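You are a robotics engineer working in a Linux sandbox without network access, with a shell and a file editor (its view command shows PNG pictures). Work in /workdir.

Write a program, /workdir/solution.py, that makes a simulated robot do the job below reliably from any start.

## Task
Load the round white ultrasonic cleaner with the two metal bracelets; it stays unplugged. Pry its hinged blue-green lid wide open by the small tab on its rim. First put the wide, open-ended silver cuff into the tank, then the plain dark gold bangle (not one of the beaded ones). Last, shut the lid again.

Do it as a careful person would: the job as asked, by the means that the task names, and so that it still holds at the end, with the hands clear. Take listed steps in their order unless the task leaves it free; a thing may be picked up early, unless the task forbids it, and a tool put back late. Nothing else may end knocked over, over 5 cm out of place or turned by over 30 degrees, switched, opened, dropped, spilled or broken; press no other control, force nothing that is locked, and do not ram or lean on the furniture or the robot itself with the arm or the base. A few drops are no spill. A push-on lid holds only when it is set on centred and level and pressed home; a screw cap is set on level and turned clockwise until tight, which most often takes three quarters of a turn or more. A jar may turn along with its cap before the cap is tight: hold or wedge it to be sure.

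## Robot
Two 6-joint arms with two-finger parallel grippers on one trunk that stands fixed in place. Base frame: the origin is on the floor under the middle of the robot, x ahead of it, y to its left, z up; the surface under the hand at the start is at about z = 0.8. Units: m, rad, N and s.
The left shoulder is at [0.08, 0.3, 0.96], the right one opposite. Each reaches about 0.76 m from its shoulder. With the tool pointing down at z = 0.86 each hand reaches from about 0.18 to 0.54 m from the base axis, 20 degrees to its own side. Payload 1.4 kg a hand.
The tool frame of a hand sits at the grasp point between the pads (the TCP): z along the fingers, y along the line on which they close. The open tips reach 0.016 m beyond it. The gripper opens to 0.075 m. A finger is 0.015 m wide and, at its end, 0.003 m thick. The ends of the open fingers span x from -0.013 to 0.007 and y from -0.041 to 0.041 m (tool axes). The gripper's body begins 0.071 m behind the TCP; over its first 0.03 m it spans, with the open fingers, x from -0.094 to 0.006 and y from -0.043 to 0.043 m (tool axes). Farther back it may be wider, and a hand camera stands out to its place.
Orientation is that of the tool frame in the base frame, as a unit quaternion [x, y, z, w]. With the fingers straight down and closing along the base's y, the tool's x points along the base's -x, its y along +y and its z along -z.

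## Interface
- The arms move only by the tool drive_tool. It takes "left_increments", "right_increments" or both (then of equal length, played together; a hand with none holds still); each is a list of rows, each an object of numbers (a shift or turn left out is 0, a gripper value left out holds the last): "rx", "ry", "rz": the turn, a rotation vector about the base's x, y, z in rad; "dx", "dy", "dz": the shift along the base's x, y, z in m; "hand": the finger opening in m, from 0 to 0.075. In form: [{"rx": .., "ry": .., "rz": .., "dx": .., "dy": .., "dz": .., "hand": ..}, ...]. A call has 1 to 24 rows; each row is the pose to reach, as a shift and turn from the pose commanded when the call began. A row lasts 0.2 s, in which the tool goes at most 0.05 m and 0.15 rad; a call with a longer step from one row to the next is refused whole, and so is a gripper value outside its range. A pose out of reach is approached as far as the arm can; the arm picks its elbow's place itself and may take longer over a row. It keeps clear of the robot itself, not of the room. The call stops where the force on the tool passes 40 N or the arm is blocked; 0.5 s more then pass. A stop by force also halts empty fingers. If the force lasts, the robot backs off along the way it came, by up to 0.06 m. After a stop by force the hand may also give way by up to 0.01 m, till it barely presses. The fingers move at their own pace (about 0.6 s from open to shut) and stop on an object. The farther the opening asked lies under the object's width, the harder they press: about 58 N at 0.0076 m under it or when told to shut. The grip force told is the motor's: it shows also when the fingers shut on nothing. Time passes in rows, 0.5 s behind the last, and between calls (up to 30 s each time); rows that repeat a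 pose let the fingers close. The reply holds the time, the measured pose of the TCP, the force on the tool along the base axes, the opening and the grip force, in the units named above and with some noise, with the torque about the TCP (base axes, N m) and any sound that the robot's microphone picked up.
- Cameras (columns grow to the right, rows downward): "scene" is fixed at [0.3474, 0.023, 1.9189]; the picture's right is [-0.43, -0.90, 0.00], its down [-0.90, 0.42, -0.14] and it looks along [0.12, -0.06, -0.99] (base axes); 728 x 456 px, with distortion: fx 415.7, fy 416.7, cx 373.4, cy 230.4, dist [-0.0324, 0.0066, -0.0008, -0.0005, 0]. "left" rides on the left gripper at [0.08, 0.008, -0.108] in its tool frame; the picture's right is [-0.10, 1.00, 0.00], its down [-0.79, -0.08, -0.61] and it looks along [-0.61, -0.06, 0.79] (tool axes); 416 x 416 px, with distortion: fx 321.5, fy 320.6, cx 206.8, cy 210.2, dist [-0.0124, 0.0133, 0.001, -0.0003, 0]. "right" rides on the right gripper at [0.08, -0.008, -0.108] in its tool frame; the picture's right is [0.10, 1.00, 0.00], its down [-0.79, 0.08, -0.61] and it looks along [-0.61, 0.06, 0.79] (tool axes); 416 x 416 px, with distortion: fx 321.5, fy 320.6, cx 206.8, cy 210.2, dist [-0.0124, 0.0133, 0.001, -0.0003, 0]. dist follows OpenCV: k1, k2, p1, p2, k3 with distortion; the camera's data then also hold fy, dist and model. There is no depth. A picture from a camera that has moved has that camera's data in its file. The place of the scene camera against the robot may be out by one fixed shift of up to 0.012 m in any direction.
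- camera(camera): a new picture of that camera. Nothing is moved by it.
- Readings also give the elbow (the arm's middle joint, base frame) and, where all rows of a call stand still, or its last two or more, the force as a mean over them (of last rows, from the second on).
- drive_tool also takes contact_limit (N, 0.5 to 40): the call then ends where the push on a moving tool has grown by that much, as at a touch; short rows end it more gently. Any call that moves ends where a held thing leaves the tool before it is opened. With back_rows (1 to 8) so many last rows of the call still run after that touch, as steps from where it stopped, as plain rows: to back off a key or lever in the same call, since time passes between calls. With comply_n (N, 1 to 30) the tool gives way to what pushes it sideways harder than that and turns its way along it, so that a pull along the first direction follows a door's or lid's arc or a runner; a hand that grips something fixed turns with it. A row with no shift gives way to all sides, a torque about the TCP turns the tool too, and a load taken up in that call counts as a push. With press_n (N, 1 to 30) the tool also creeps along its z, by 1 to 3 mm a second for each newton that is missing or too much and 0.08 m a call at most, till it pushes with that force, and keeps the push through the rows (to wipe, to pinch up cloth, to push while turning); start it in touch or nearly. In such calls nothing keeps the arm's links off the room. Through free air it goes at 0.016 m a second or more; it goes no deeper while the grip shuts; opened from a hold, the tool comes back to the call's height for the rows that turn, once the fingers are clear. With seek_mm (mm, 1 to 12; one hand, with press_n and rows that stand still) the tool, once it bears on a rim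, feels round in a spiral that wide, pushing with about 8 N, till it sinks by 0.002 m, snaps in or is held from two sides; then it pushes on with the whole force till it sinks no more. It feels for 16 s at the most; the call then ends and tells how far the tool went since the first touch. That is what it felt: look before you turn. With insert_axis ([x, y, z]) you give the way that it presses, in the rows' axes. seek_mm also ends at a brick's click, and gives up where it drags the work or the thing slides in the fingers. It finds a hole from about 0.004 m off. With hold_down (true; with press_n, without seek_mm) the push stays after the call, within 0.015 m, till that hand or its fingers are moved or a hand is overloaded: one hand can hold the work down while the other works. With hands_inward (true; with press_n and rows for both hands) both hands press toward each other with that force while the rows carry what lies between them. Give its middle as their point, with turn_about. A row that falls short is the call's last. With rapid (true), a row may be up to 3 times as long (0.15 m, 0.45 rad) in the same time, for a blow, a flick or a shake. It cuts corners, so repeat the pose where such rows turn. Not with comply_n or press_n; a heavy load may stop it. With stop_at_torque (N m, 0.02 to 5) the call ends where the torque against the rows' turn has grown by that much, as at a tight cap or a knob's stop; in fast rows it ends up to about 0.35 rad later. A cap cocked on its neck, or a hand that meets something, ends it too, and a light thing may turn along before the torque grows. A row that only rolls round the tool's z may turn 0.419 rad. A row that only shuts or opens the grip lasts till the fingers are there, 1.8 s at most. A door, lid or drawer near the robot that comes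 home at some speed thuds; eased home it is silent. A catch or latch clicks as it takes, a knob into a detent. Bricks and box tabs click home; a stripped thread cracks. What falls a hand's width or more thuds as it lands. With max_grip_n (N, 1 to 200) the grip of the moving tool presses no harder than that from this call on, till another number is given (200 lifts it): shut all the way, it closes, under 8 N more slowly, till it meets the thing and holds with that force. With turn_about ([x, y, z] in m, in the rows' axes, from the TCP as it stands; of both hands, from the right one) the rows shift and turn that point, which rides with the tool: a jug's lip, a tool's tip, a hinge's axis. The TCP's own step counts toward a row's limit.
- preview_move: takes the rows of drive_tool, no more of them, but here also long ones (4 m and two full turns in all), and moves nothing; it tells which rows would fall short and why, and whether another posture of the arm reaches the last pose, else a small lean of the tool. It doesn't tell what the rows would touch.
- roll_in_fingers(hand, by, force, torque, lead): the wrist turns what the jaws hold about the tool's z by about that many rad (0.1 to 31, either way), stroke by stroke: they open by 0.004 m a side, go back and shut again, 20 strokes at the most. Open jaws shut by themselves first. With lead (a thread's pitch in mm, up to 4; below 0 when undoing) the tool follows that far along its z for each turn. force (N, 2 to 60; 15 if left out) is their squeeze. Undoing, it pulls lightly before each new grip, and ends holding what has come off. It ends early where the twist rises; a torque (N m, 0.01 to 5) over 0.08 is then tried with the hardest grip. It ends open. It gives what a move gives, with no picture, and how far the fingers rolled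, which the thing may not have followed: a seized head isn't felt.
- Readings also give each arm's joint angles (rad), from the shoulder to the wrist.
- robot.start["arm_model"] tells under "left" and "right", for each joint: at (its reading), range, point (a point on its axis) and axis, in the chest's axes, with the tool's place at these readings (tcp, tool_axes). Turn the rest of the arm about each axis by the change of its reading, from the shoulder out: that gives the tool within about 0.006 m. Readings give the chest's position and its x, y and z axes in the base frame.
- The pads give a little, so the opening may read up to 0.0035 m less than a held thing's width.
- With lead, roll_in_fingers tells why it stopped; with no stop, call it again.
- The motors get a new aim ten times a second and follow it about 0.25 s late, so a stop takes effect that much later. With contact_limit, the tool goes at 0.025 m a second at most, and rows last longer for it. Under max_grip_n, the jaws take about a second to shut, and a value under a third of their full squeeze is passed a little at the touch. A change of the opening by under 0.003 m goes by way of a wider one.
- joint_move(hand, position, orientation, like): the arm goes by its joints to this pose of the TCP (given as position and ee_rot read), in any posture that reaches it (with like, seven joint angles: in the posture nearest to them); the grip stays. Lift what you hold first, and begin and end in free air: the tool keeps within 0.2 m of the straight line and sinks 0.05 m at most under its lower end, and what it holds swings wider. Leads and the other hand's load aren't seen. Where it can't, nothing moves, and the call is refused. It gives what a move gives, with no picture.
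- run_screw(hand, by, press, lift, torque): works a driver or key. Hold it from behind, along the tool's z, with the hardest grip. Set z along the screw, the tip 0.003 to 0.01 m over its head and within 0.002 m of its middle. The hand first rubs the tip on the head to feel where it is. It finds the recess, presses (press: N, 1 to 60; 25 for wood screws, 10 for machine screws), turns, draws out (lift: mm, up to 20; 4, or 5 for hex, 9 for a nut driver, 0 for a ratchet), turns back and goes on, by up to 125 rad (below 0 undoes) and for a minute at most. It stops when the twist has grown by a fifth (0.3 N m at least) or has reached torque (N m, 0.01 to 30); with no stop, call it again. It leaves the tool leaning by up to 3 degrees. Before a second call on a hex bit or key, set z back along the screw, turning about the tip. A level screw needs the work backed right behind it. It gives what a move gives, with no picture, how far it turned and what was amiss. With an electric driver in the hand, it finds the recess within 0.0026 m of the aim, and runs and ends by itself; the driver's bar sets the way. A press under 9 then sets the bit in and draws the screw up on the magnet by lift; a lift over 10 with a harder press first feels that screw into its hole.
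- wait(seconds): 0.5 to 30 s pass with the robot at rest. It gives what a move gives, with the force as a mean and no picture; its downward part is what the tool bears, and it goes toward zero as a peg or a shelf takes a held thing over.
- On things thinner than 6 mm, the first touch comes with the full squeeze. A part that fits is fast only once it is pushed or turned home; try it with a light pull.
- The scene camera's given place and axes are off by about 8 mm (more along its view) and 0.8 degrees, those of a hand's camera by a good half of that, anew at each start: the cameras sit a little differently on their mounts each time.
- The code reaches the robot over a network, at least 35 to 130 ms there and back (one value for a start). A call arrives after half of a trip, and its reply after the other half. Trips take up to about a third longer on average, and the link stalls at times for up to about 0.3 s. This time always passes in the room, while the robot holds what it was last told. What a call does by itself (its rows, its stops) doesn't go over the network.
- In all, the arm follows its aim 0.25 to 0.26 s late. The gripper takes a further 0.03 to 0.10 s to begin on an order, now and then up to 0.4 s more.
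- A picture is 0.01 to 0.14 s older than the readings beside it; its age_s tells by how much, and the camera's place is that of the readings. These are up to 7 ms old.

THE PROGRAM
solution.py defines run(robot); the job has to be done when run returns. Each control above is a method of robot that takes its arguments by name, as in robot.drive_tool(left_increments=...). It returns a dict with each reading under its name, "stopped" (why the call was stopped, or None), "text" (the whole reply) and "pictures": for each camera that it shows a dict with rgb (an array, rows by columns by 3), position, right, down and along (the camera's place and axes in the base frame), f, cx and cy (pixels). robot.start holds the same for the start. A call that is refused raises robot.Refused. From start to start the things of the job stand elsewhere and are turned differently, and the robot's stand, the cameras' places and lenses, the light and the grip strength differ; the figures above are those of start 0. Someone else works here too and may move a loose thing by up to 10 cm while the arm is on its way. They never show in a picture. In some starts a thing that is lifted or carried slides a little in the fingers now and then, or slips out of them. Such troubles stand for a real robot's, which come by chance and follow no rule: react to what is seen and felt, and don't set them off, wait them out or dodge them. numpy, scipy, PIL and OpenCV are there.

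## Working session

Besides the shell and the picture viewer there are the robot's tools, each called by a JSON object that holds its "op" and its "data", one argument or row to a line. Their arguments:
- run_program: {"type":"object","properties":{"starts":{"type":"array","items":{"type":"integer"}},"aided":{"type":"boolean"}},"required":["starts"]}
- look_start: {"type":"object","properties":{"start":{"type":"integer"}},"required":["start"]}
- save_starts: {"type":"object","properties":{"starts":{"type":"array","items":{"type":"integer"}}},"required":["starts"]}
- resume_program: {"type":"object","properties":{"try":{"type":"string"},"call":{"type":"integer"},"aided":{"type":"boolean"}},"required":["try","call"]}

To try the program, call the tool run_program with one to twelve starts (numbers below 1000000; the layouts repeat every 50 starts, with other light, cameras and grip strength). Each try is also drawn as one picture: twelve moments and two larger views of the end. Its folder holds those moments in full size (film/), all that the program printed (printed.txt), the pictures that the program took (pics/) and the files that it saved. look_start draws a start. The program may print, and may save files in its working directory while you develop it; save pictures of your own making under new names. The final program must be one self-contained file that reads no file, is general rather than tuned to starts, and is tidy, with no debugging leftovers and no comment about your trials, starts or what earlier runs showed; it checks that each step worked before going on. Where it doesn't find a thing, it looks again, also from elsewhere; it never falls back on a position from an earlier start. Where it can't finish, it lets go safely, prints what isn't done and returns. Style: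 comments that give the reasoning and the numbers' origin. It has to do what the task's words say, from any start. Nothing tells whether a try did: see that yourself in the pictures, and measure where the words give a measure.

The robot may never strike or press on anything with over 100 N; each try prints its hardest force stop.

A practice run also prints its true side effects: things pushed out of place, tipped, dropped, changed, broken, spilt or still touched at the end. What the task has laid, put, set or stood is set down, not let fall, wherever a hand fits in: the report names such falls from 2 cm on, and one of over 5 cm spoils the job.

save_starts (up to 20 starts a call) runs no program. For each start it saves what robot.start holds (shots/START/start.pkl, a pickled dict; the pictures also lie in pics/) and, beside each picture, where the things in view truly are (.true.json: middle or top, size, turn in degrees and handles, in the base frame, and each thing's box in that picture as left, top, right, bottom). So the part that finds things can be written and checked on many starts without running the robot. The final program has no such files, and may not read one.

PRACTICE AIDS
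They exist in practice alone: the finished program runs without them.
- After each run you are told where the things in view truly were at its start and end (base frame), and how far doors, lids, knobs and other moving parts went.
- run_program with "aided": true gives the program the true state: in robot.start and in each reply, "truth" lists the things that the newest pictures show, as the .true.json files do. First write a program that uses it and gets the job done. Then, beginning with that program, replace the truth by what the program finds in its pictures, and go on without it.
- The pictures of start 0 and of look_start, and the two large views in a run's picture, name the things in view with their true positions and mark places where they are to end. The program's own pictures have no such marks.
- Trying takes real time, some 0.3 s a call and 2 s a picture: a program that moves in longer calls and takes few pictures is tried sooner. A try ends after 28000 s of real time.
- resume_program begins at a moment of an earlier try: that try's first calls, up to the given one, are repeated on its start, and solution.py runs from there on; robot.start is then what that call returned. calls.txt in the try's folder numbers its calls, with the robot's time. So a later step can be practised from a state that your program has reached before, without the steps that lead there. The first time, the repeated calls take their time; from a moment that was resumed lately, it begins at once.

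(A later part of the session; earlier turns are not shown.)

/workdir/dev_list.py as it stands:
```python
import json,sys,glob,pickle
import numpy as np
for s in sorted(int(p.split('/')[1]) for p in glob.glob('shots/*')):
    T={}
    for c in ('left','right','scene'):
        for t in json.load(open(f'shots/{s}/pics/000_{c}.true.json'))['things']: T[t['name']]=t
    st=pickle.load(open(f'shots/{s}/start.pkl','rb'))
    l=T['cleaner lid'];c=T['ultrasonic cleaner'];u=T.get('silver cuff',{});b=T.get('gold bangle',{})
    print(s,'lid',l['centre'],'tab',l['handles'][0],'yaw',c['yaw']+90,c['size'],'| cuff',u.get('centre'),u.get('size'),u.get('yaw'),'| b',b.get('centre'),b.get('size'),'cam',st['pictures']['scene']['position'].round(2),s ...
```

View /tmp/m0.png

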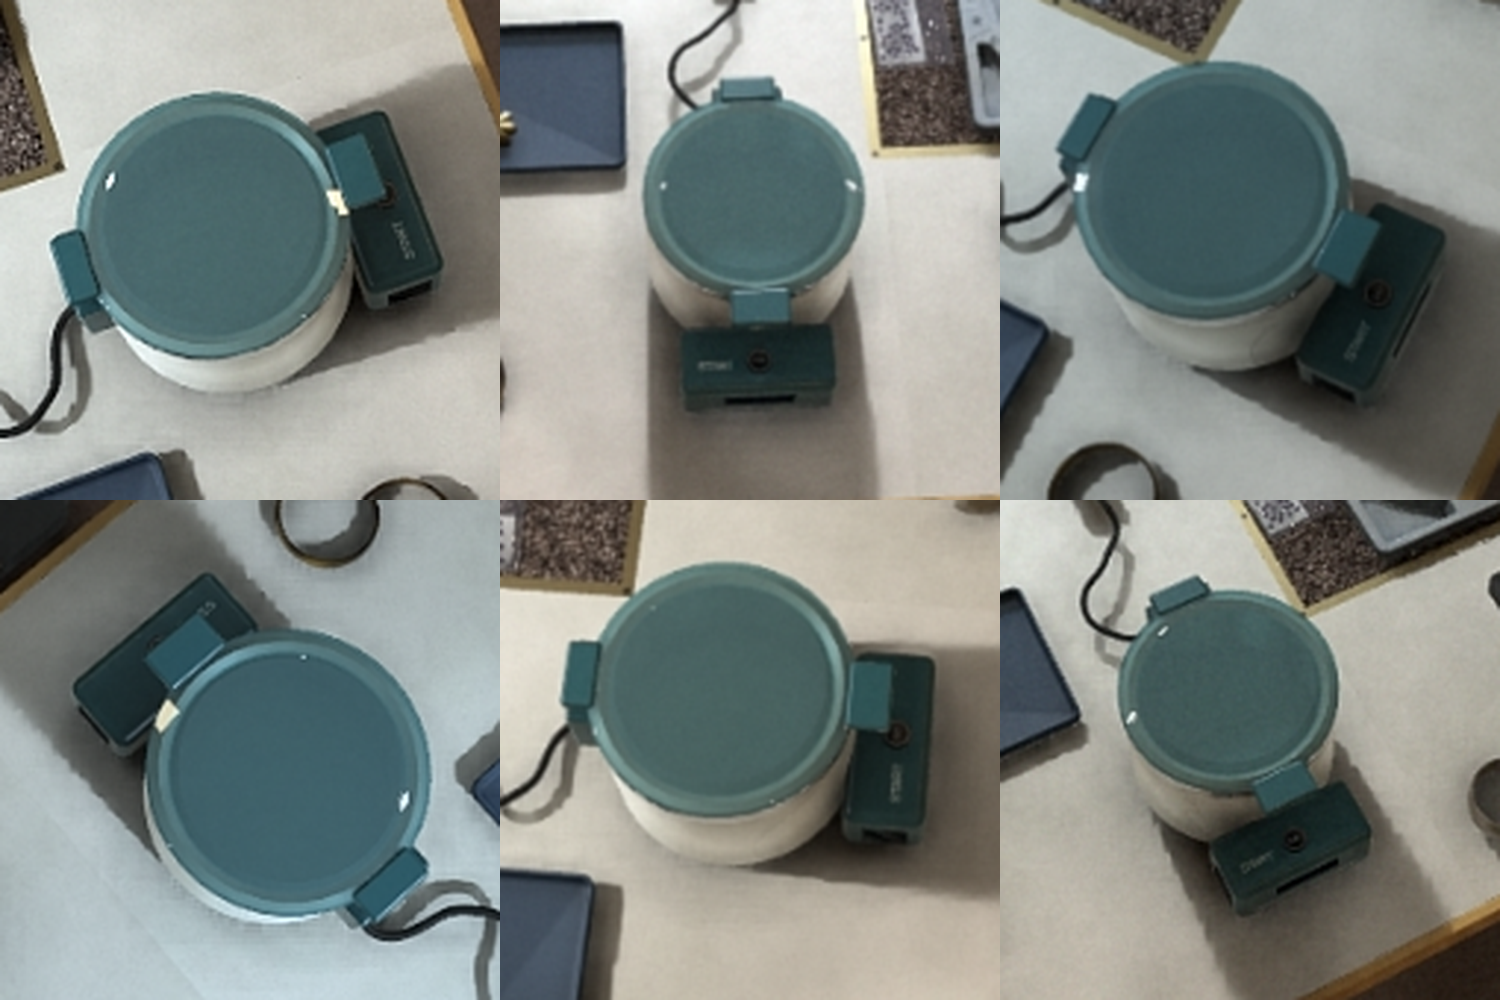

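View /tmp/m1.png

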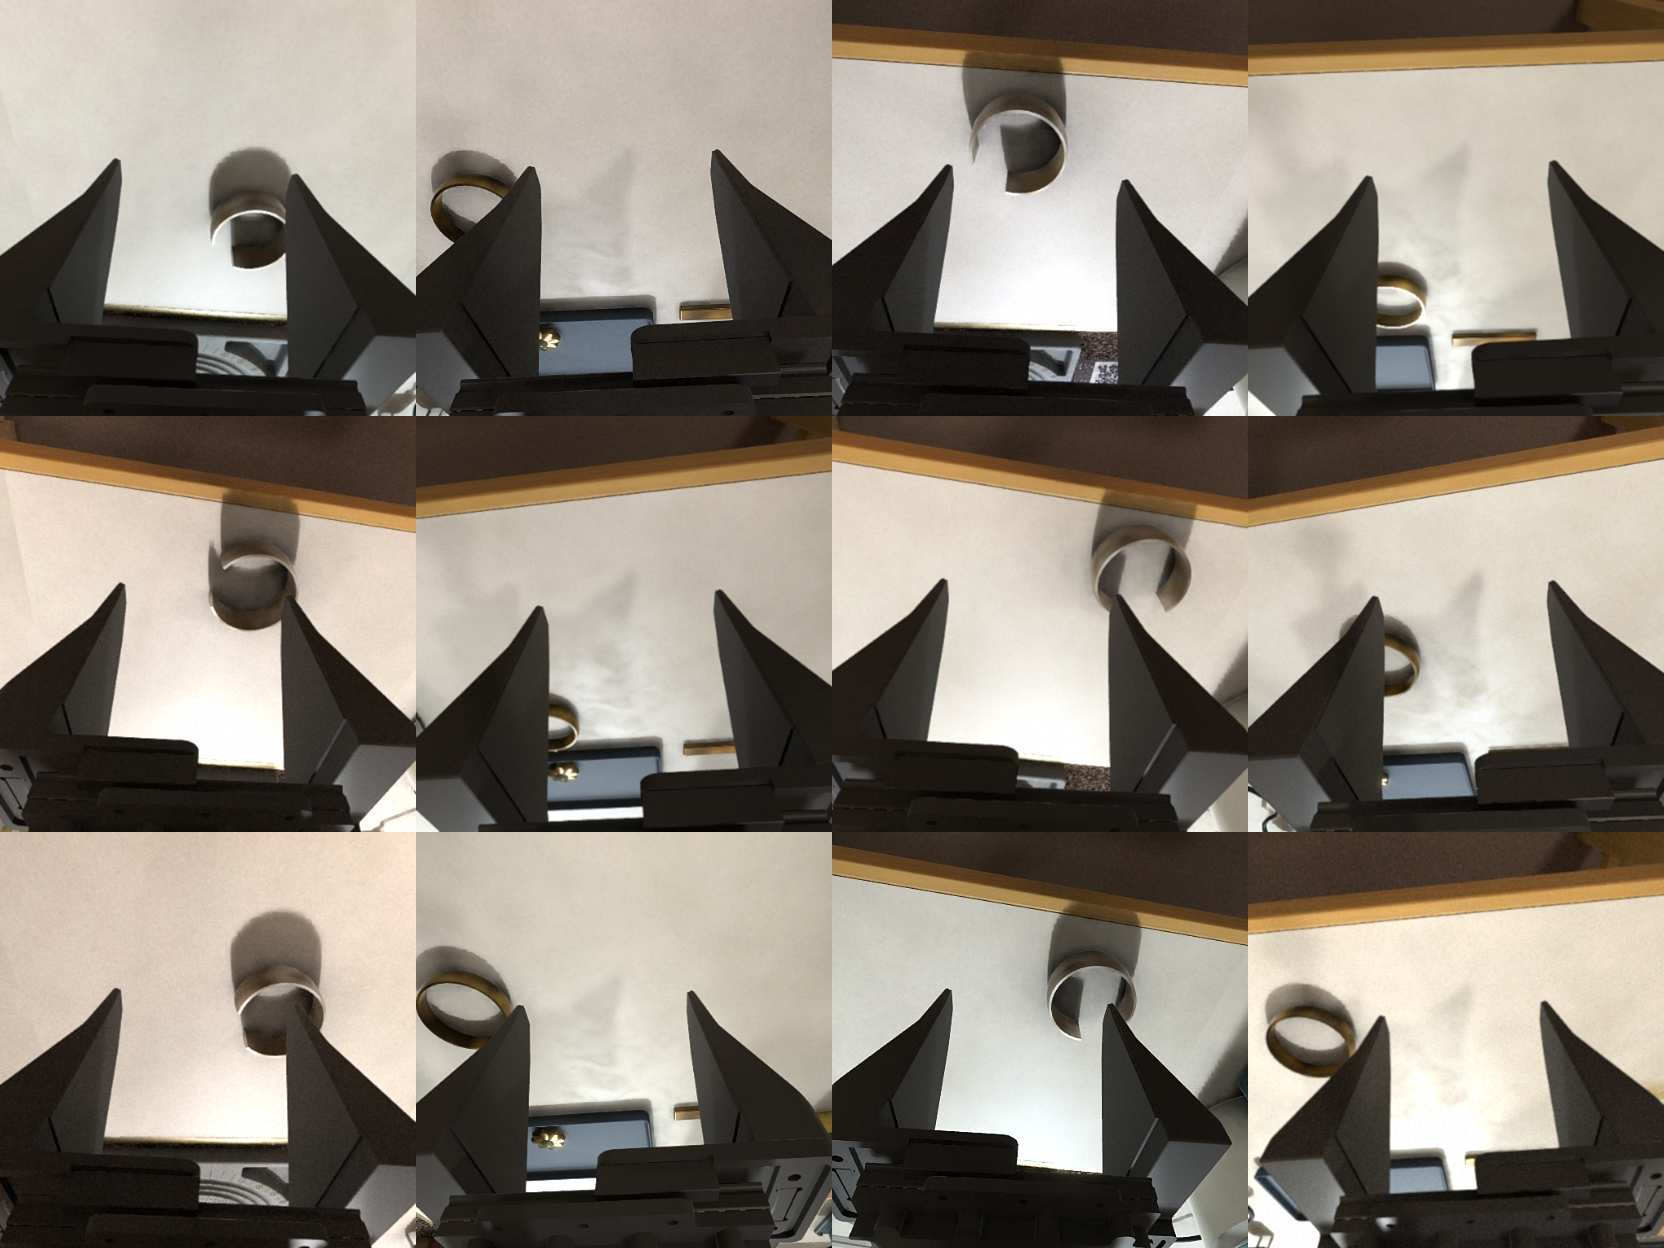

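```bash
mkdir -p /workdir/dev && cd /workdir/dev && mv ../dev_list.py . && cat > lib0.py <<'E'
import numpy as np, cv2, pickle
from scipy.spatial.transform import Rotation as Rot
from scipy.optimize import least_squares

def unit(v):
    v=np.asarray(v,float); return v/np.linalg.norm(v)
def rotv(v): return cv2.Rodrigues(np.asarray(v,float))[0]
def logr(R): return Rot.from_matrix(R).as_rotvec()
DOWN=np.diag([-1.,1,-1])
def tool(heading,tilt,roll=0.):
    """deg. tilt 0 = down, 90 = level along heading"""
    h,t,r=np.radians([heading,tilt,roll])
    return rotv([0,0,h])@rotv([0,-t,0])@DOWN@rotv([0,0,r])

class Kin:
    J=[0,1,3,4,5,6]
    def __init__(s,start,side):
        m=start['arm_model'][side]; c=np.array(start['chest position'])
        s.q0=np.array(m['at'])[s.J]; s.rng=np.array(m['range'])[s.J]
        s.pt=np.array(m['point'])[s.J]+c; s.ax=np.array([unit(m['axis'][j]) for j in s.J])
        s.p0=np.array(m['tcp'])+c; s.R0=Rot.from_matrix(np.array(m['tool_axes']).T).as_matrix()
    def fk(s,q,full=False):
        R=np.eye(3);t=np.zeros(3);P=[];A=[]
        for i in range(6):
            P.append(R@s.pt[i]+t);A.append(R@s.ax[i])
            r=rotv(s.ax[i]*(q[i]-s.q0[i])); t=t+R@(s.pt[i]-r@s.pt[i]); R=R@r
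        if full: return R@s.p0+t,R@s.R0,np.array(P),np.array(A)
        return R@s.p0+t,R@s.R0
    def ik(s,p,R,q=None):
        q=(s.q0 if q is None else q).copy()
        for _ in range(60):
            pp,RR,P,A=s.fk(q,True)
            e=np.r_[p-pp,0.2*cv2.Rodrigues(R@RR.T)[0].ravel()]
            if np.linalg.norm(e)<1e-4: break
            Jm=np.c_[np.cross(A,pp-P),0.2*A].T
            dq=np.linalg.solve(Jm.T@Jm+1e-4*np.eye(6),Jm.T@e)
            q=np.clip(q+dq*min(1,0.4/np.abs(dq).max()),s.rng[:,0],s.rng[:,1])
        return q,np.linalg.norm(e)
    def heading(s,p):
        d=np.asarray(p)[:2]-s.pt[0][:2]; return np.degrees(np.arctan2(d[1],d[0]))

LOG=[]
class Arm:
    def __init__(s,robot,side,start=None):
        s.r=robot;s.side=side;s.last=robot.start
        s.k=Kin(robot.start,side) if 'arm_model' in robot.start else None
        s.cp,s.cR=s.p,s.R
    @property
    def p(s): return np.array(s.last[s.side+'_position'])
    @property
    def R(s): return Rot.from_quat(s.last[s.side+'_ee_rot']).as_matrix()
    @property
    def f(s): return np.array(s.last[s.side+'_force'])
    def show(s,tag=''):
        print(tag,s.side,'t',s.last['time_s'],'p',s.p,'err mm',((s.p-s.cp)*1000).round(1),'deg',np.degrees(logr(s.R@s.cR.T)).round(1),'F',s.f,'w',s.last[s.side+'_grip_width'],s.last[s.side+'_finger_force'],s.last['stopped'],s.last.get('sound'))
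    def path(s,poses,hand=None,step=0.04,turn=0.13,hold=0,**kw):
        pts=[];p,R=s.cp,s.cR
        for p1,R1 in poses:
            p1=np.asarray(p1,float);w=logr(R1@R.T)
            n=max(1,int(np.ceil(max(np.linalg.norm(p1-p)/step,np.linalg.norm(w)/turn))))
            pts+=[(p+(p1-p)*i/n,rotv(w*i/n)@R) for i in range(1,n+1)]
            p,R=p1,R1
        pts+=[pts[-1]]*hold
        for i in range(0,len(pts),24):
            rows=[]
            for p,R in pts[i:i+24]:
                row=dict(zip(('dx','dy','dz','rx','ry','rz'),map(float,np.r_[p-s.cp,logr(R@s.cR.T)])))
                if hand is not None: row['hand']=hand
                rows.append(row)
            s.last=s.r.drive_tool(**{s.side+'_increments':rows},**kw)
            s.cp,s.cR=p,R
            LOG.append(('drive',s.side,p,R,s.last))
            if s.last['stopped']:
                print('STOP',s.last['text']); s.show('stop'); s.cp,s.cR=s.p,s.R
                return False
        return True
    def go(s,p,R=None,**kw):
        ok=s.path([(p,s.cR if R is None else R)],**kw); s.show('go'); return ok
    def jm(s,p,R):
        s.last=s.r.joint_move(hand=s.side,position=[float(x) for x in p],orientation=[float(x) for x in Rot.from_matrix(R).as_quat()])
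        s.cp,s.cR=np.array(p,float),R; s.show('jm'); LOG.append(('jm',s.side,p,R,s.last))
def cam(robot,name):
    r=robot.camera(camera=name); LOG.append(('cam',name,None,None,r)); return r
def truth(r,name):
    for t in r.get('truth',[]):
        if t['name']==name: return t
def dump(): pickle.dump(LOG,open('log.pkl','wb'))
E
cat > t_reach.py <<'E'
from lib0 import *
st=pickle.load(open('../shots/0/start.pkl','rb'))
k=Kin(st,'right')
np.set_printoptions(precision=2,suppress=True)
for x in (0.509,0.559,0.609):
  for y in (-0.05,0,0.05):
    out=[]
    for z in (0.81,0.86,0.95,1.0):
        p=np.array([x,y,z])
        for t in range(0,90,2):
            q,e=k.ik(p,tool(k.heading(p),t))
            if e<1e-3 and q[2]>0.2: break
        out.append(t)
    print(x,y,out,q)
print('lid')
for x in (0.509,0.559,0.609):
  for y in (-0.05,0):
    for a in (0,30,60,90,100):
        p=np.array([x+0.085-0.176*np.cos(np.radians(a)),y,0.915+0.176*np.sin(np.radians(a))])
        r=[]
        for h in (0,k.heading(p),60,90):
            ok=[t for t in range(0,150,5) if k.ik(p,tool(h,t))[1]<1e-3]
            r.append((ok[0],ok[-1]) if ok else None)
        print(x,y,a,r)
E
python3 t_reach.py
```

```text
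0.509 -0.05 [8, 10, 18, 24] [0.51 1.   0.24 1.48 1.57 0.  ]
0.509 0 [14, 16, 24, 30] [0.59 0.94 0.41 1.27 1.57 0.  ]
0.509 0.05 [20, 24, 30, 36] [0.66 0.95 0.42 1.14 1.57 0.  ]
0.559 -0.05 [18, 20, 28, 34] [0.46 0.92 0.46 1.16 1.57 0.  ]
0.559 0 [24, 26, 34, 38] [0.54 1.05 0.24 1.18 1.57 0.  ]
0.559 0.05 [30, 32, 40, 44] [0.61 1.02 0.37 0.99 1.57 0.  ]
0.609 -0.05 [28, 30, 38, 44] [0.43 0.92 0.56 0.9  1.57 0.  ]
0.609 0 [34, 36, 42, 48] [0.5  0.98 0.48 0.84 1.57 0.  ]
0.609 0.05 [40, 42, 48, 54] [0.57 0.99 0.53 0.68 1.57 0.  ]
lid
0.509 -0.05 0 [(0, 90), (0, 90), (0, 90), (0, 90)]
0.509 -0.05 30 [(15, 100), (15, 100), (15, 100), (20, 95)]
0.509 -0.05 60 [(40, 110), (35, 110), (40, 110), (60, 95)]
0.509 -0.05 90 [(55, 120), (55, 120), (60, 115), (85, 105)]
0.509 -0.05 100 [(60, 120), (60, 120), (65, 120), (90, 100)]
0.509 0 0 [(5, 90), (5, 90), (5, 90), (5, 90)]
0.509 0 30 [(25, 100), (20, 100), (20, 100), (30, 95)]
0.509 0 60 [(45, 110), (40, 115), (45, 110), (60, 100)]
0.509 0 90 [(65, 120), (60, 120), (65, 120), (85, 110)]
0.509 0 100 [(70, 125), (65, 125), (70, 125), (90, 105)]
0.559 -0.05 0 [(10, 90), (10, 90), (10, 90), (5, 90)]
0.559 -0.05 30 [(25, 100), (25, 100), (25, 100), (35, 95)]
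0.559 -0.05 60 [(45, 110), (45, 115), (50, 110), (75, 100)]
0.559 -0.05 90 [(65, 125), (60, 125), (70, 120), None]
0.559 -0.05 100 [(70, 130), (70, 130), (80, 145), None]
0.559 0 0 [(15, 95), (15, 95), (15, 95), (15, 95)]
0.559 0 30 [(35, 100), (30, 105), (30, 105), (40, 95)]
0.559 0 60 [(55, 115), (50, 115), (55, 115), (75, 105)]
0.559 0 90 [(70, 125), (65, 130), (75, 125), None]
0.559 0 100 [(80, 145), (75, 135), (80, 140), None]
0.609 -0.05 0 [(20, 95), (20, 95), (20, 95), (25, 90)]
0.609 -0.05 30 [(35, 105), (35, 105), (35, 105), (55, 95)]
0.609 -0.05 60 [(55, 115), (50, 120), (60, 115), (85, 105)]
0.609 -0.05 90 [(75, 135), (70, 135), (85, 135), None]
0.609 -0.05 100 [(85, 140), (80, 140), (95, 120), None]
0.609 0 0 [(25, 95), (25, 95), (25, 95), (35, 95)]
0.609 0 30 [(40, 105), (40, 105), (40, 105), (60, 100)]
0.609 0 60 [(60, 120), (55, 120), (65, 120), (85, 120)]
0.609 0 90 [(85, 140), (75, 145), (90, 130), None]
0.609 0 100 [(90, 125), (85, 135), None, None]
```

```bash
cd /workdir/dev && cat > e1.py <<'E'

def run(robot):
    np.set_printoptions(precision=4,suppress=True,linewidth=200)
    R=Arm(robot,'right');L=Arm(robot,'left')
    LOG.append(('start',None,None,None,robot.start))
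    lid=truth(robot.start,'cleaner lid'); H=np.array(lid['pivot']); tab=np.array(lid['handles'][0])
    try:
        L.go([0.4,0.3,1.0]); print(L.last['text']); print(list(L.last), list(L.last['pictures']))
        L.jm([H[0]-0.12,0.17,1.0],tool(-90,60))
        R.go([0.38,-0.3,1.0])
        R.jm(tab+[-0.02,0,0.08],tool(0,0)); cam(robot,'right');cam(robot,'left');cam(robot,'scene')
        R.go(tab+[-0.04,0,0.04],tool(0,20)); cam(robot,'right');cam(robot,'left')
        R.go(tab+[-0.04,0,0.04],tool(0,40)); cam(robot,'right');cam(robot,'left');cam(robot,'scene')
        R.go(tab+[-0.02,0,0.02],tool(0,40)); cam(robot,'right');cam(robot,'left')
        R.go(tab+[-0.005,0,0.003],tool(0,40),step=0.01); cam(robot,'right');cam(robot,'left');cam(robot,'scene')
        R.go(R.cp,hand=0.0,max_grip_n=15); cam(robot,'right');cam(robot,'left')
    finally: dump()
E
cat lib0.py e1.py > ../solution.py
```

```text
(no output)
```

{"op": "run_program", "data": {
  "starts": [1],
  "aided": true
}}

```text
start 1: the program crashed; ended at 4 s after 4 calls; force stops 0; side effects: none; picture: runs/003_start1/film.png
truly, at the start (base frame, m): cleaner lid middle [0.509, 0.0, 0.916], turned to -0.0 degrees (shut 0.0, open 100.0); silver cuff middle [0.473, -0.258, 0.812], turned -49.0 degrees; gold bangle middle [0.463, 0.187, 0.806], turned -13.0 degrees; plain brass bar middle [0.595, 0.38, 0.803], turned -90.0 degrees; flower brooch middle [0.622, 0.195, 0.81], turned -90.0 degrees; repair tray middle [0.65, 0.2, 0.807], turned -90.0 degrees; cleaner start key middle [0.409, 0.0, 0.854], slid to -0.0 (shut 0.0, open 0.002); flower glass bead middle [0.694, -0.296, 0.808], turned 18.0 degrees; foil glass bead middle [0.697, -0.282, 0.809], turned -98.0 degrees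; ultrasonic cleaner middle [0.493, 0.0, 0.855], turned -90.0 degrees; flat oval glass bead middle [0.705, -0.325, 0.807], turned -38.0 degrees; heart bead middle [0.706, -0.269, 0.806], turned -82.0 degrees; bronze coin bead middle [0.714, -0.285, 0.806], turned -115.0 degrees; small heart bead middle [0.717, -0.299, 0.809], turned -20.0 degrees; faceted crystal bead middle [0.721, -0.329, 0.809], turned -100.0 degrees; packet of two rings middle [0.736, -0.411, 0.817], turned -138.0 degrees
truly, at the end (base frame, m): cleaner lid middle [0.509, 0.0, 0.916], turned to -0.0 degrees (shut 0.0, open 100.0); silver cuff middle [0.473, -0.258, 0.812], turned -49.0 degrees; gold bangle middle [0.463, 0.187, 0.806], turned -13.0 degrees; cleaner start key middle [0.409, 0.0, 0.854], slid to -0.0 (shut 0.0, open 0.002); ultrasonic cleaner middle [0.493, 0.0, 0.855], turned -90.0 degrees; flower brooch middle [0.622, 0.195, 0.81], turned -90.0 degrees; repair tray middle [0.65, 0.2, 0.807], turned -90.0 degrees; plain brass bar middle [0.595, 0.38, 0.803], turned -90.0 degrees; ultrasonic cleaner cord middle [0.671, 0.017, 0.818]; head pin middle [0.689, -0.3, 0.814], turned 100.0 degrees; flower glass bead middle [0.694, -0.296, 0.808], turned 18.0 degrees; foil glass bead middle [0.697, -0.282, 0.809], turned -98.0 degrees; flat oval glass bead middle [0.705, -0.325, 0.807], turned -38.0 degrees; heart bead middle [0.706, -0.269, 0.806], turned -82.0 degrees; bronze coin bead middle [0.714, -0.285, 0.806], turned -115.0 degrees; small heart bead middle [0.717, -0.299, 0.809], turned -20.0 degrees
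truly, parts that move: cleaner lid turns from 0 (shut) to 100 (open) degrees: -0 at the start, -0 to -0 on the way, -0 at the end; cleaner start key slides from 0 (shut) to 2 (open) mm: -0 at the start, -0 to -0 on the way, -0 at the end
9  0.2995 0.9998] err mm [-1.  -0.5 -0.2] deg [-0.1  0.3 -0. ] F [-7.9  0.2 -4.2] w 0.075 0.0 None None
time_s: 1.2
left_position: [0.399, 0.2995, 0.9998]
left_ee_rot: [0.002, 1.0, -0.004, 0.0]
left_force: [-7.9, 0.2, -4.2]
left_moment: [-0.03, -0.07, 0.0]
left_grip_width: 0.075
left_finger_force: 0.0
left_joint angles: [-0.002, 0.447, 0.0, 1.197, 1.497, 1.564, -0.005]
left_elbow: [0.194, 0.3001, 1.1981]
right_position: [0.3979, -0.301, 0.8847]
right_ee_rot: [0.001, 1.0, 0.004, 0.003]
right_force: [-0.2, -0.3, 0.2]
right_moment: [0.02, 0.0, 0.01]
right_grip_width: 0.075
right_finger_force: 0.1
right_joint angles: [-0.007, 0.466, 0.0, 1.628, 1.042, 1.564, -0.003]
right_elbow: [0.199, -0.3008, 1.196]
left joints allow a turn about the tool's z of: [2.094, -2.094]
chest position: [-0.0, -0.0001, 0.9601]
chest axes: [[1.0, 0.0, 0.0], [0.0, 1.0, 0.0], [0.0, 0.0, 1.0]]
['stopped', 'text', 'time_s', 'left_position', 'left_ee_rot', 'left_force', 'left_moment', 'left_grip_width', 'left_finger_force', 'left_joint angles', 'left_elbow', 'right_position', 'right_ee_rot', 'right_force', 'right_moment', 'right_grip_width', 'right_finger_force', 'right_joint angles', 'right_elbow', "left joints allow a turn about the tool's z of", 'chest position', 'chest axes', 'truth', 'pictures'] []
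jm left t 2.5 p [0.4743 0.1716 1.0042] err mm [0.3 1.6 4.2] deg [ 0.3 -0.8  0.2] F [ 1.8 -0.2  2.4] w 0.075 0.0 None None
go right t 3.7 p [ 0.3773 -0.3014  0.9946] err mm [-2.7 -1.4 -5.4] deg [0. 1. 0.] F [-3.3 -0.6 -3.2] w 0.075 0.1 None None
Traceback (most recent call last):
  File "solution.py", line 98, in run
    R.jm(tab+[-0.02,0,0.08],tool(0,0)); cam(robot,'right');cam(robot,'left');cam(robot,'scene')
    ~~~~^^^^^^^^^^^^^^^^^^^^^^^^^^^^^^
  File "solution.py", line 80, in jm
    s.last=s.r.joint_move(hand=s.side,position=[float(x) for x in p],orientation=[float(x) for x in Rot.from_matrix(R).as_quat()])
           ~~~~~~~~~~~~~~^^^^^^^^^^^^^^^^^^^^^^^^^^^^^^^^^^^^^^^^^^^^^^^^^^^^^^^^^^^^^^^^^^^^^^^^^^^^^^^^^^^^^^^^^^^^^^^^^^^^^^^^^
Refused: it found no way there; nothing moved
```

```bash
cd /workdir/dev && sed -i 's/R.jm(tab+\[-0.02,0,0.08\],tool(0,0))/R.jm(tab+[-0.02,0,0.08],tool(0,15))/' e1.py && cat lib0.py e1.py > ../solution.py
cat > mont.py <<'E'
import sys,glob
from PIL import Image,ImageDraw
def mont(files,out='/tmp/m.png',cols=4,w=416):
    ims=[Image.open(f).convert('RGB') for f in files]
    ims=[i.resize((w,int(i.height*w/i.width)),Image.LANCZOS) for i in ims]
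    h=max(i.height for i in ims)
    W=Image.new('RGB',(w*min(cols,len(ims)),h*((len(ims)+cols-1)//cols)))
    for k,(i,f) in enumerate(zip(ims,files)):
        ImageDraw.Draw(i).text((3,3),f.split('/')[-3][-8:]+' '+f.split('/')[-1],fill=(255,0,0))
        W.paste(i,(w*(k%cols),h*(k//cols)))
    W.save(out)
if __name__=='__main__': mont(sys.argv[3:],cols=int(sys.argv[1]),w=int(sys.argv[2]))
E
```

```text
(no output)
```

{"op": "run_program", "data": {
  "starts": [1],
  "aided": true
}}

```text
start 1: the program ran to its end; ended at 14 s after 24 calls; force stops 0; side effects: sonic lid is still touched; picture: runs/004_start1/film.png
truly, at the start (base frame, m): cleaner lid middle [0.509, 0.0, 0.916], turned to -0.0 degrees (shut 0.0, open 100.0); silver cuff middle [0.473, -0.258, 0.812], turned -49.0 degrees; gold bangle middle [0.463, 0.187, 0.806], turned -13.0 degrees; plain brass bar middle [0.595, 0.38, 0.803], turned -90.0 degrees; flower brooch middle [0.622, 0.195, 0.81], turned -90.0 degrees; repair tray middle [0.65, 0.2, 0.807], turned -90.0 degrees; cleaner start key middle [0.409, 0.0, 0.854], slid to -0.0 (shut 0.0, open 0.002); flower glass bead middle [0.694, -0.296, 0.808], turned 18.0 degrees; foil glass bead middle [0.697, -0.282, 0.809], turned -98.0 degrees; ultrasonic cleaner middle [0.493, 0.0, 0.855], turned -90.0 degrees; flat oval glass bead middle [0.705, -0.325, 0.807], turned -38.0 degrees; heart bead middle [0.706, -0.269, 0.806], turned -82.0 degrees; bronze coin bead middle [0.714, -0.285, 0.806], turned -115.0 degrees; small heart bead middle [0.717, -0.299, 0.809], turned -20.0 degrees; faceted crystal bead middle [0.721, -0.329, 0.809], turned -100.0 degrees; packet of two rings middle [0.736, -0.411, 0.817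], turned -138.0 degrees
truly, at the end (base frame, m): cleaner lid middle [0.509, -0.001, 0.916], turned to 0.1 degrees (shut 0.0, open 100.0); silver cuff middle [0.473, -0.258, 0.812], turned -49.0 degrees; cleaner start key middle [0.409, -0.002, 0.854], slid to -0.0 (shut 0.0, open 0.002); ultrasonic cleaner middle [0.493, -0.001, 0.855], turned -89.0 degrees; flower brooch middle [0.622, 0.195, 0.81], turned -90.0 degrees; repair tray middle [0.65, 0.2, 0.807], turned -90.0 degrees; ultrasonic cleaner cord middle [0.671, 0.017, 0.818]; water jug middle [0.77, 0.38, 0.872], turned 0.0 degrees; long packet of beads middle [0.753, -0.139, 0.803], turned -87.0 degrees; ultrasonic cleaner plug middle [0.799, 0.0, 0.821], turned -90.0 degrees; heart bead middle [0.706, -0.269, 0.806], turned -82.0 degrees; foil glass bead middle [0.697, -0.282, 0.809], turned -98.0 degrees; flower glass bead middle [0.694, -0.296, 0.808], turned 18.0 degrees; bronze coin bead middle [0.714, -0.285, 0.806], turned -115.0 degrees; small heart bead middle [0.717, -0.299, 0.809], turned -20.0 degrees; flat oval glass bead middle [0.705, -0.325, 0.807], turned -38.0 degrees
truly, parts that move: cleaner lid turns from 0 (shut) to 100 (open) degrees: -0 at the start, -0 to 0.1 on the way, 0.1 at the end; cleaner start key slides from 0 (shut) to 2 (open) mm: -0 at the start, -0 to -0 on the way, -0 at the end
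go left t 1.2 p [0.3989 0.2999 0.9998] err mm [-1.1 -0.1 -0.2] deg [-0.1  0.2  0.1] F [-3.7  0.  -3.3] w 0.075 0.0 None None
time_s: 1.2
left_position: [0.3989, 0.2999, 0.9998]
left_ee_rot: [0.001, 1.0, -0.004, 0.001]
left_force: [-3.7, 0.0, -3.3]
left_moment: [-0.03, -0.06, 0.02]
left_grip_width: 0.075
left_finger_force: 0.0
left_joint angles: [-0.002, 0.445, 0.0, 1.199, 1.496, 1.564, -0.005]
left_elbow: [0.194, 0.3001, 1.1981]
right_position: [0.3979, -0.301, 0.8847]
right_ee_rot: [0.001, 1.0, 0.004, 0.003]
right_force: [-0.2, -0.3, 0.2]
right_moment: [0.02, 0.0, 0.01]
right_grip_width: 0.075
right_finger_force: 0.1
right_joint angles: [-0.005, 0.466, 0.0, 1.628, 1.042, 1.564, -0.003]
right_elbow: [0.199, -0.3008, 1.196]
left joints allow a turn about the tool's z of: [2.094, -2.094]
chest position: [-0.0, -0.0001, 0.9601]
chest axes: [[1.0, 0.0, 0.0], [0.0, 1.0, 0.0], [0.0, 0.0, 1.0]]
['stopped', 'text', 'time_s', 'left_position', 'left_ee_rot', 'left_force', 'left_moment', 'left_grip_width', 'left_finger_force', 'left_joint angles', 'left_elbow', 'right_position', 'right_ee_rot', 'right_force', 'right_moment', 'right_grip_width', 'right_finger_force', 'right_joint angles', 'right_elbow', "left joints allow a turn about the tool's z of", 'chest position', 'chest axes', 'truth', 'pictures'] []
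jm left t 2.5 p [0.4731 0.172  1.0023] err mm [-0.9  2.   2.3] deg [ 0.4 -0.1  0.3] F [-8.3 -2.6 -2.6] w 0.075 0.0 None None
go right t 3.7 p [ 0.3776 -0.3009  0.9943] err mm [-2.4 -0.9 -5.7] deg [0.  0.9 0. ] F [-2.6 -1.2 -3.3] w 0.075 0.0 None None
jm right t 5.0 p [0.3956 0.0031 0.9991] err mm [-2.4  3.1  4.1] deg [ 0.8 -0.3  0.8] F [-8.6 -8.8 -6.4] w 0.075 0.1 None None
go right t 6.2 p [ 0.3782 -0.0002  0.9507] err mm [ 0.2 -0.2 -4.3] deg [-0.2  0.7  0.2] F [6.8 5.8 1.6] w 0.075 0.1 None None
go right t 7.6 p [ 0.3775 -0.0011  0.9507] err mm [-0.5 -1.1 -4.3] deg [-0.2  1.  -0.2] F [ 1.7  0.7 -0.3] w 0.075 0.1 None None
go right t 8.7 p [0.396  0.0021 0.9401] err mm [-2.   2.1  5.1] deg [ 0.6 -0.5 -0. ] F [-1.  -0.2  1.2] w 0.075 0.0 None None
go right t 10.1 p [ 0.4112 -0.0003  0.9229] err mm [-1.8 -0.3  4.9] deg [ 0.3 -0.4 -0.1] F [-2.1 -1.   1.7] w 0.075 0.0 None None
go right t 13.5 p [0.4123 0.005  0.9205] err mm [-0.7  5.   2.5] deg [ 1.4 -0.3  0.4] F [-1.6 -0.5 -0.1] w 0.04 14.6 None None
```

```bash
cd /workdir; ls runs/004_start1 runs/004_start1/*/ | tr '\n' ' '; python3 dev/mont.py 4 416 $(ls runs/004_start1/pics/*.png | grep -v -e scene -e /000)
```

```text
runs/004_start1: calls.txt film film.png log.pkl pics printed.txt solution.py  runs/004_start1/film/: 00_0s.png 01_0s.png 02_5s.png 03_5s.png 04_5s.png 05_5s.png 06_8s.png 07_8s.png 08_10s.png 09_10s.png 10_14s.png 11_14s.png  runs/004_start1/pics/: 000_left.json 000_left.png 000_right.json 000_right.png 000_scene.json 000_scene.png 005_right.json 005_right.png 007_left.json 007_left.png 008_scene.json 008_scene.png 010_right.json 010_right.png 011_left.json 011_left.png 013_right.json 013_right.png 014_left.json 014_left.png 015_scene.json 015_scene.png 017_right.json 017_right.png 018_left.json 018_left.png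 020_right.json 020_right.png 021_left.json 021_left.png 022_scene.json 022_scene.png 024_right.json 024_right.png 025_left.json 025_left.png 
```

View /tmp/m.png

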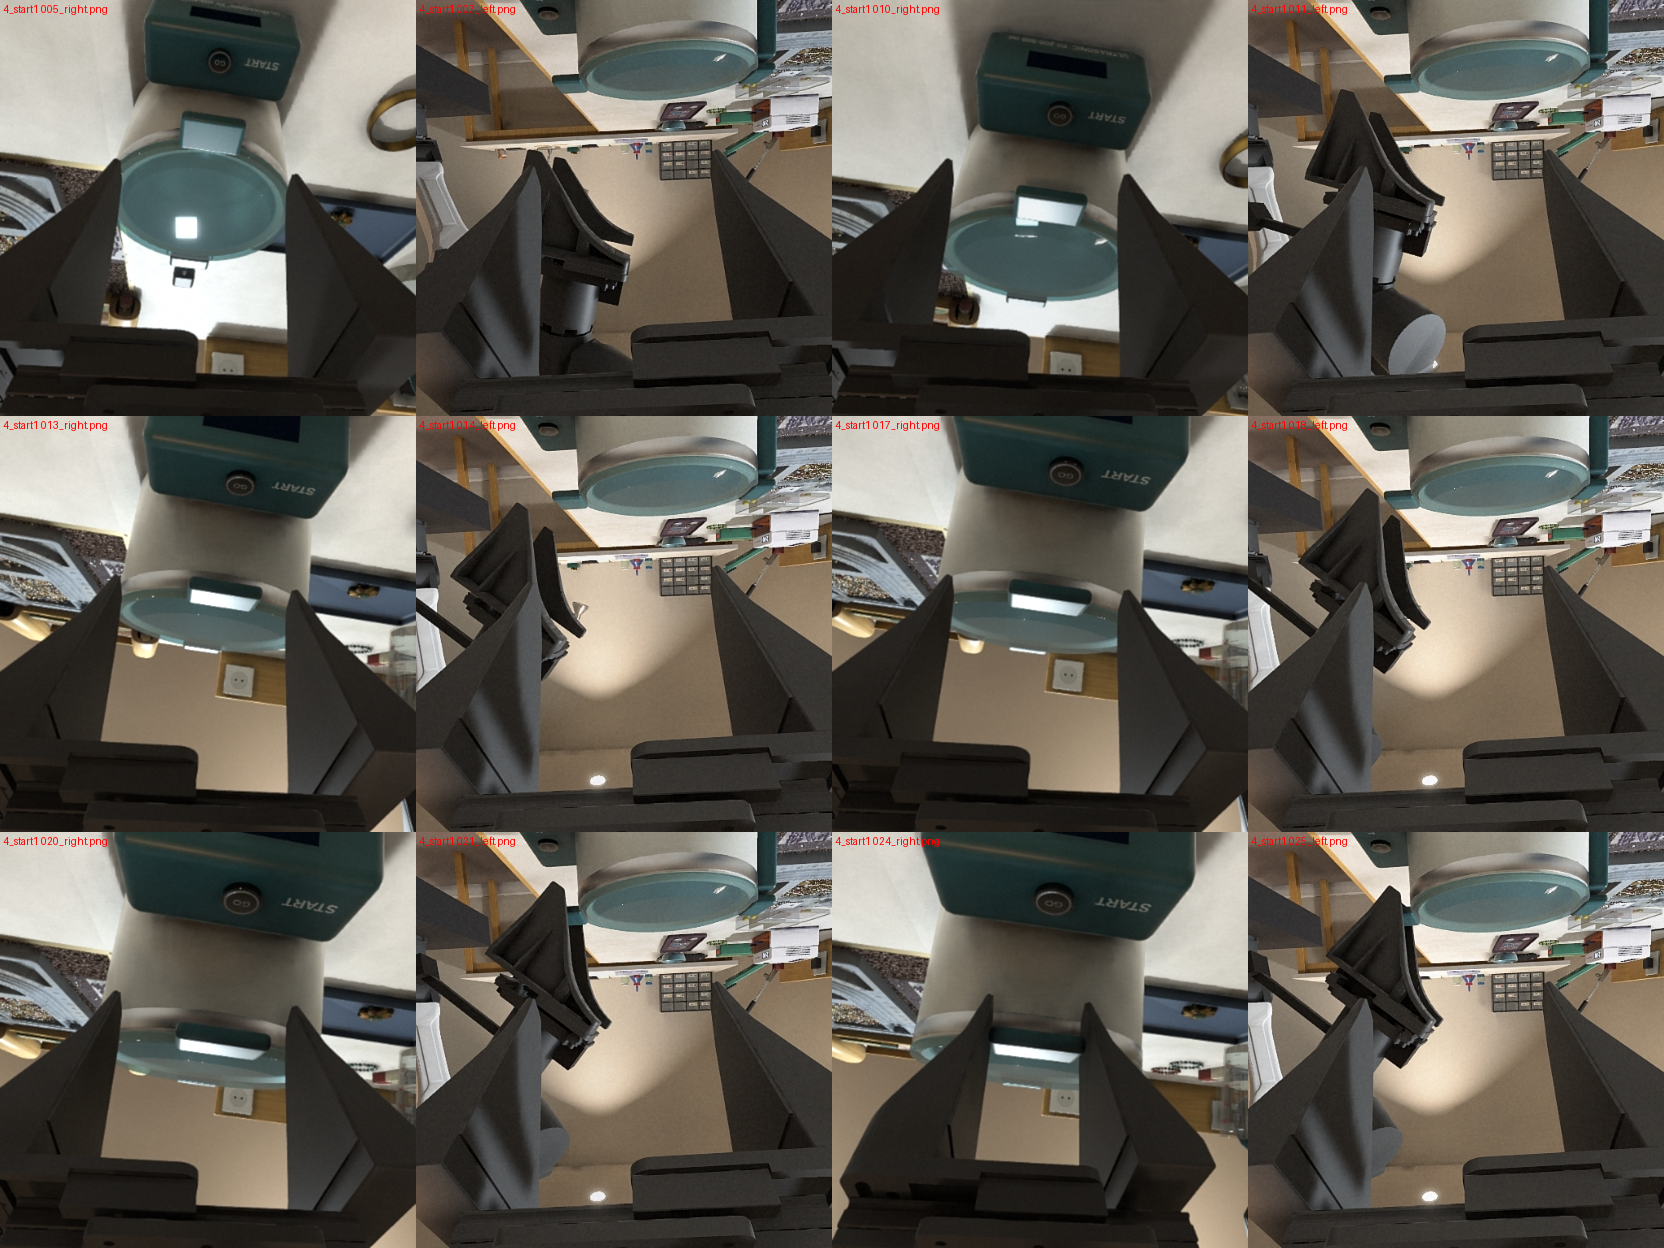

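View /workdir/runs/004_start1/film.png

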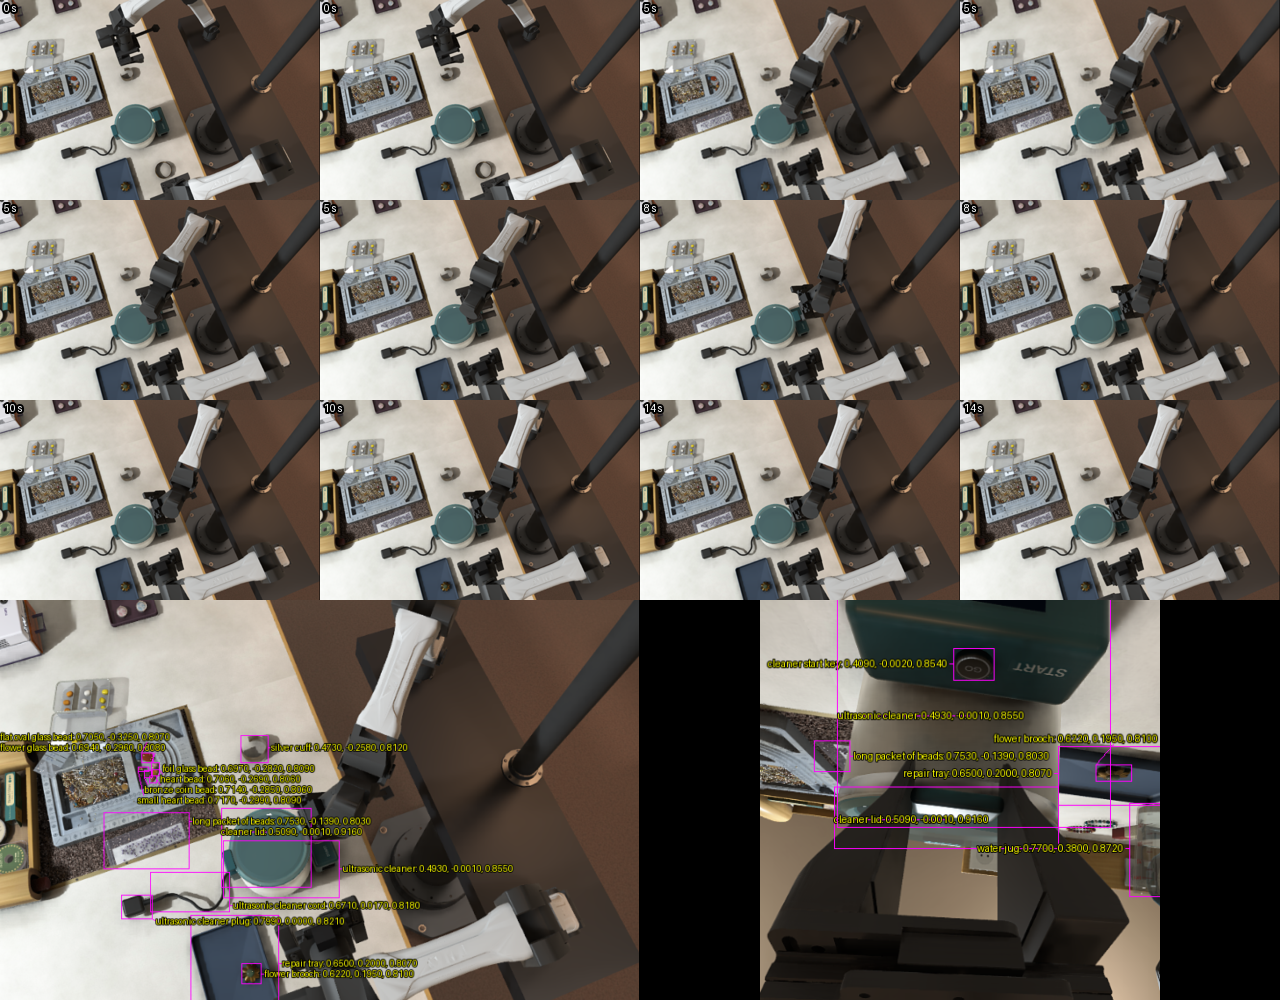

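```bash
cd /workdir/dev && cat > e2.py <<'E'

def run(robot):
    np.set_printoptions(precision=4,suppress=True,linewidth=200)
    R=Arm(robot,'right');L=Arm(robot,'left')
    LOG.append(('start',None,None,None,robot.start))
    lid=truth(robot.start,'cleaner lid'); H=np.array(lid['pivot']); tab=np.array(lid['handles'][0])
    def st(r):
        l=truth(r,'cleaner lid');c=truth(r,'ultrasonic cleaner');print('   lid',l and l['now'],c and (c['centre'],c['yaw'],c['tilt']))
    try:
        L.go([0.4,0.3,1.0])
        L.jm([H[0]-0.08,0.22,1.02],tool(-90,50))
        R.go([0.38,-0.3,1.0])
        R.jm(tab+[-0.04,0.005,0.04],tool(0,40))
        R.go(tab+[-0.003,0.005,0.0],tool(0,40),step=0.01)
        R.go(R.cp,hand=0.0,max_grip_n=10); st(cam(robot,'left'))
        off=R.p-tab
        for a0,a1 in ((0,20),(20,50),(50,80),(80,98)):
            R.path([(H+rotv([0,np.radians(a),0])@(tab-H)+off,tool(0,40+a*0.65)) for a in np.linspace(a0,a1,9)[1:]]);R.show(str(a1))
            st(cam(robot,'left'))
        cam(robot,'right')
        R.go(R.cp,hand=0.075); st(cam(robot,'left'))
        R.go(R.cp+[-0.08,0,0]); st(cam(robot,'right'))
        R.go([H[0]-0.15,0,1.04],tool(0,35)); st(cam(robot,'right'))
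        R.go([H[0]-0.13,0,0.96],tool(20,15)); st(cam(robot,'right'))
        R.go([0.4,-0.3,1.0],tool(0,15));cam(robot,'scene')
        L.go([H[0]-0.085,0.08,1.0],tool(-70,20));cam(robot,'left')
        L.go([H[0]-0.09,0.0,0.95],tool(-50,25),hand=0.0);cam(robot,'left')
        R.jm([H[0]-0.1,-0.2,1.0],tool(90,40))
        L.go([H[0]-0.09,0.0,0.90],step=0.01);cam(robot,'left')
        L.go([H[0]-0.09,0.0,0.82],step=0.005,contact_limit=6);st(cam(robot,'left'));cam(robot,'right');cam(robot,'scene')
    finally: dump()
E
cat lib0.py e2.py > ../solution.py
```

```text
(no output)
```

{"op": "run_program", "data": {
  "starts": [1],
  "aided": true
}}

```text
start 1: the program crashed; ended at 1 s after 2 calls; force stops 0; side effects: none; picture: runs/005_start1/film.png
truly, at the start (base frame, m): cleaner lid middle [0.509, 0.0, 0.916], turned to -0.0 degrees (shut 0.0, open 100.0); silver cuff middle [0.473, -0.258, 0.812], turned -49.0 degrees; gold bangle middle [0.463, 0.187, 0.806], turned -13.0 degrees; plain brass bar middle [0.595, 0.38, 0.803], turned -90.0 degrees; flower brooch middle [0.622, 0.195, 0.81], turned -90.0 degrees; repair tray middle [0.65, 0.2, 0.807], turned -90.0 degrees; cleaner start key middle [0.409, 0.0, 0.854], slid to -0.0 (shut 0.0, open 0.002); flower glass bead middle [0.694, -0.296, 0.808], turned 18.0 degrees; foil glass bead middle [0.697, -0.282, 0.809], turned -98.0 degrees; ultrasonic cleaner middle [0.493, 0.0, 0.855], turned -90.0 degrees; flat oval glass bead middle [0.705, -0.325, 0.807], turned -38.0 degrees; heart bead middle [0.706, -0.269, 0.806], turned -82.0 degrees; bronze coin bead middle [0.714, -0.285, 0.806], turned -115.0 degrees; small heart bead middle [0.717, -0.299, 0.809], turned -20.0 degrees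; faceted crystal bead middle [0.721, -0.329, 0.809], turned -100.0 degrees; packet of two rings middle [0.736, -0.411, 0.817], turned -138.0 degrees
truly, at the end (base frame, m): cleaner lid middle [0.509, 0.0, 0.916], turned to -0.0 degrees (shut 0.0, open 100.0); silver cuff middle [0.473, -0.258, 0.812], turned -49.0 degrees; gold bangle middle [0.463, 0.187, 0.806], turned -13.0 degrees; plain brass bar middle [0.595, 0.38, 0.803], turned -90.0 degrees; cleaner start key middle [0.409, 0.0, 0.854], slid to -0.0 (shut 0.0, open 0.002); flower glass bead middle [0.694, -0.296, 0.808], turned 18.0 degrees; foil glass bead middle [0.697, -0.282, 0.809], turned -98.0 degrees; flower brooch middle [0.622, 0.195, 0.81], turned -90.0 degrees; flat oval glass bead middle [0.705, -0.325, 0.807], turned -38.0 degrees; ultrasonic cleaner middle [0.493, 0.0, 0.855], turned -90.0 degrees; heart bead middle [0.706, -0.269, 0.806], turned -82.0 degrees; bronze coin bead middle [0.714, -0.285, 0.806], turned -115.0 degrees; repair tray middle [0.65, 0.2, 0.807], turned -90.0 degrees; small heart bead middle [0.717, -0.299, 0.809], turned -20.0 degrees; faceted crystal bead middle [0.721, -0.329, 0.809], turned -100.0 degrees; packet of two rings middle [0.736, -0.411, 0.817], turned -138.0 degrees
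truly, parts that move: cleaner lid turns from 0 (shut) to 100 (open) degrees: -0 at the start, -0 to -0 on the way, -0 at the end; cleaner start key slides from 0 (shut) to 2 (open) mm: -0 at the start, -0 to -0 on the way, -0 at the end
go left t 1.2 p [0.3989 0.2999 0.9998] err mm [-1.1 -0.1 -0.2] deg [-0.1  0.2  0.1] F [-3.7  0.  -3.3] w 0.075 0.0 None None
Traceback (most recent call last):
  File "solution.py", line 98, in run
    L.jm([H[0]-0.08,0.22,1.02],tool(-90,50))
    ~~~~^^^^^^^^^^^^^^^^^^^^^^^^^^^^^^^^^^^^
  File "solution.py", line 80, in jm
    s.last=s.r.joint_move(hand=s.side,position=[float(x) for x in p],orientation=[float(x) for x in Rot.from_matrix(R).as_quat()])
           ~~~~~~~~~~~~~~^^^^^^^^^^^^^^^^^^^^^^^^^^^^^^^^^^^^^^^^^^^^^^^^^^^^^^^^^^^^^^^^^^^^^^^^^^^^^^^^^^^^^^^^^^^^^^^^^^^^^^^^^
Refused: it found no way there; nothing moved
```

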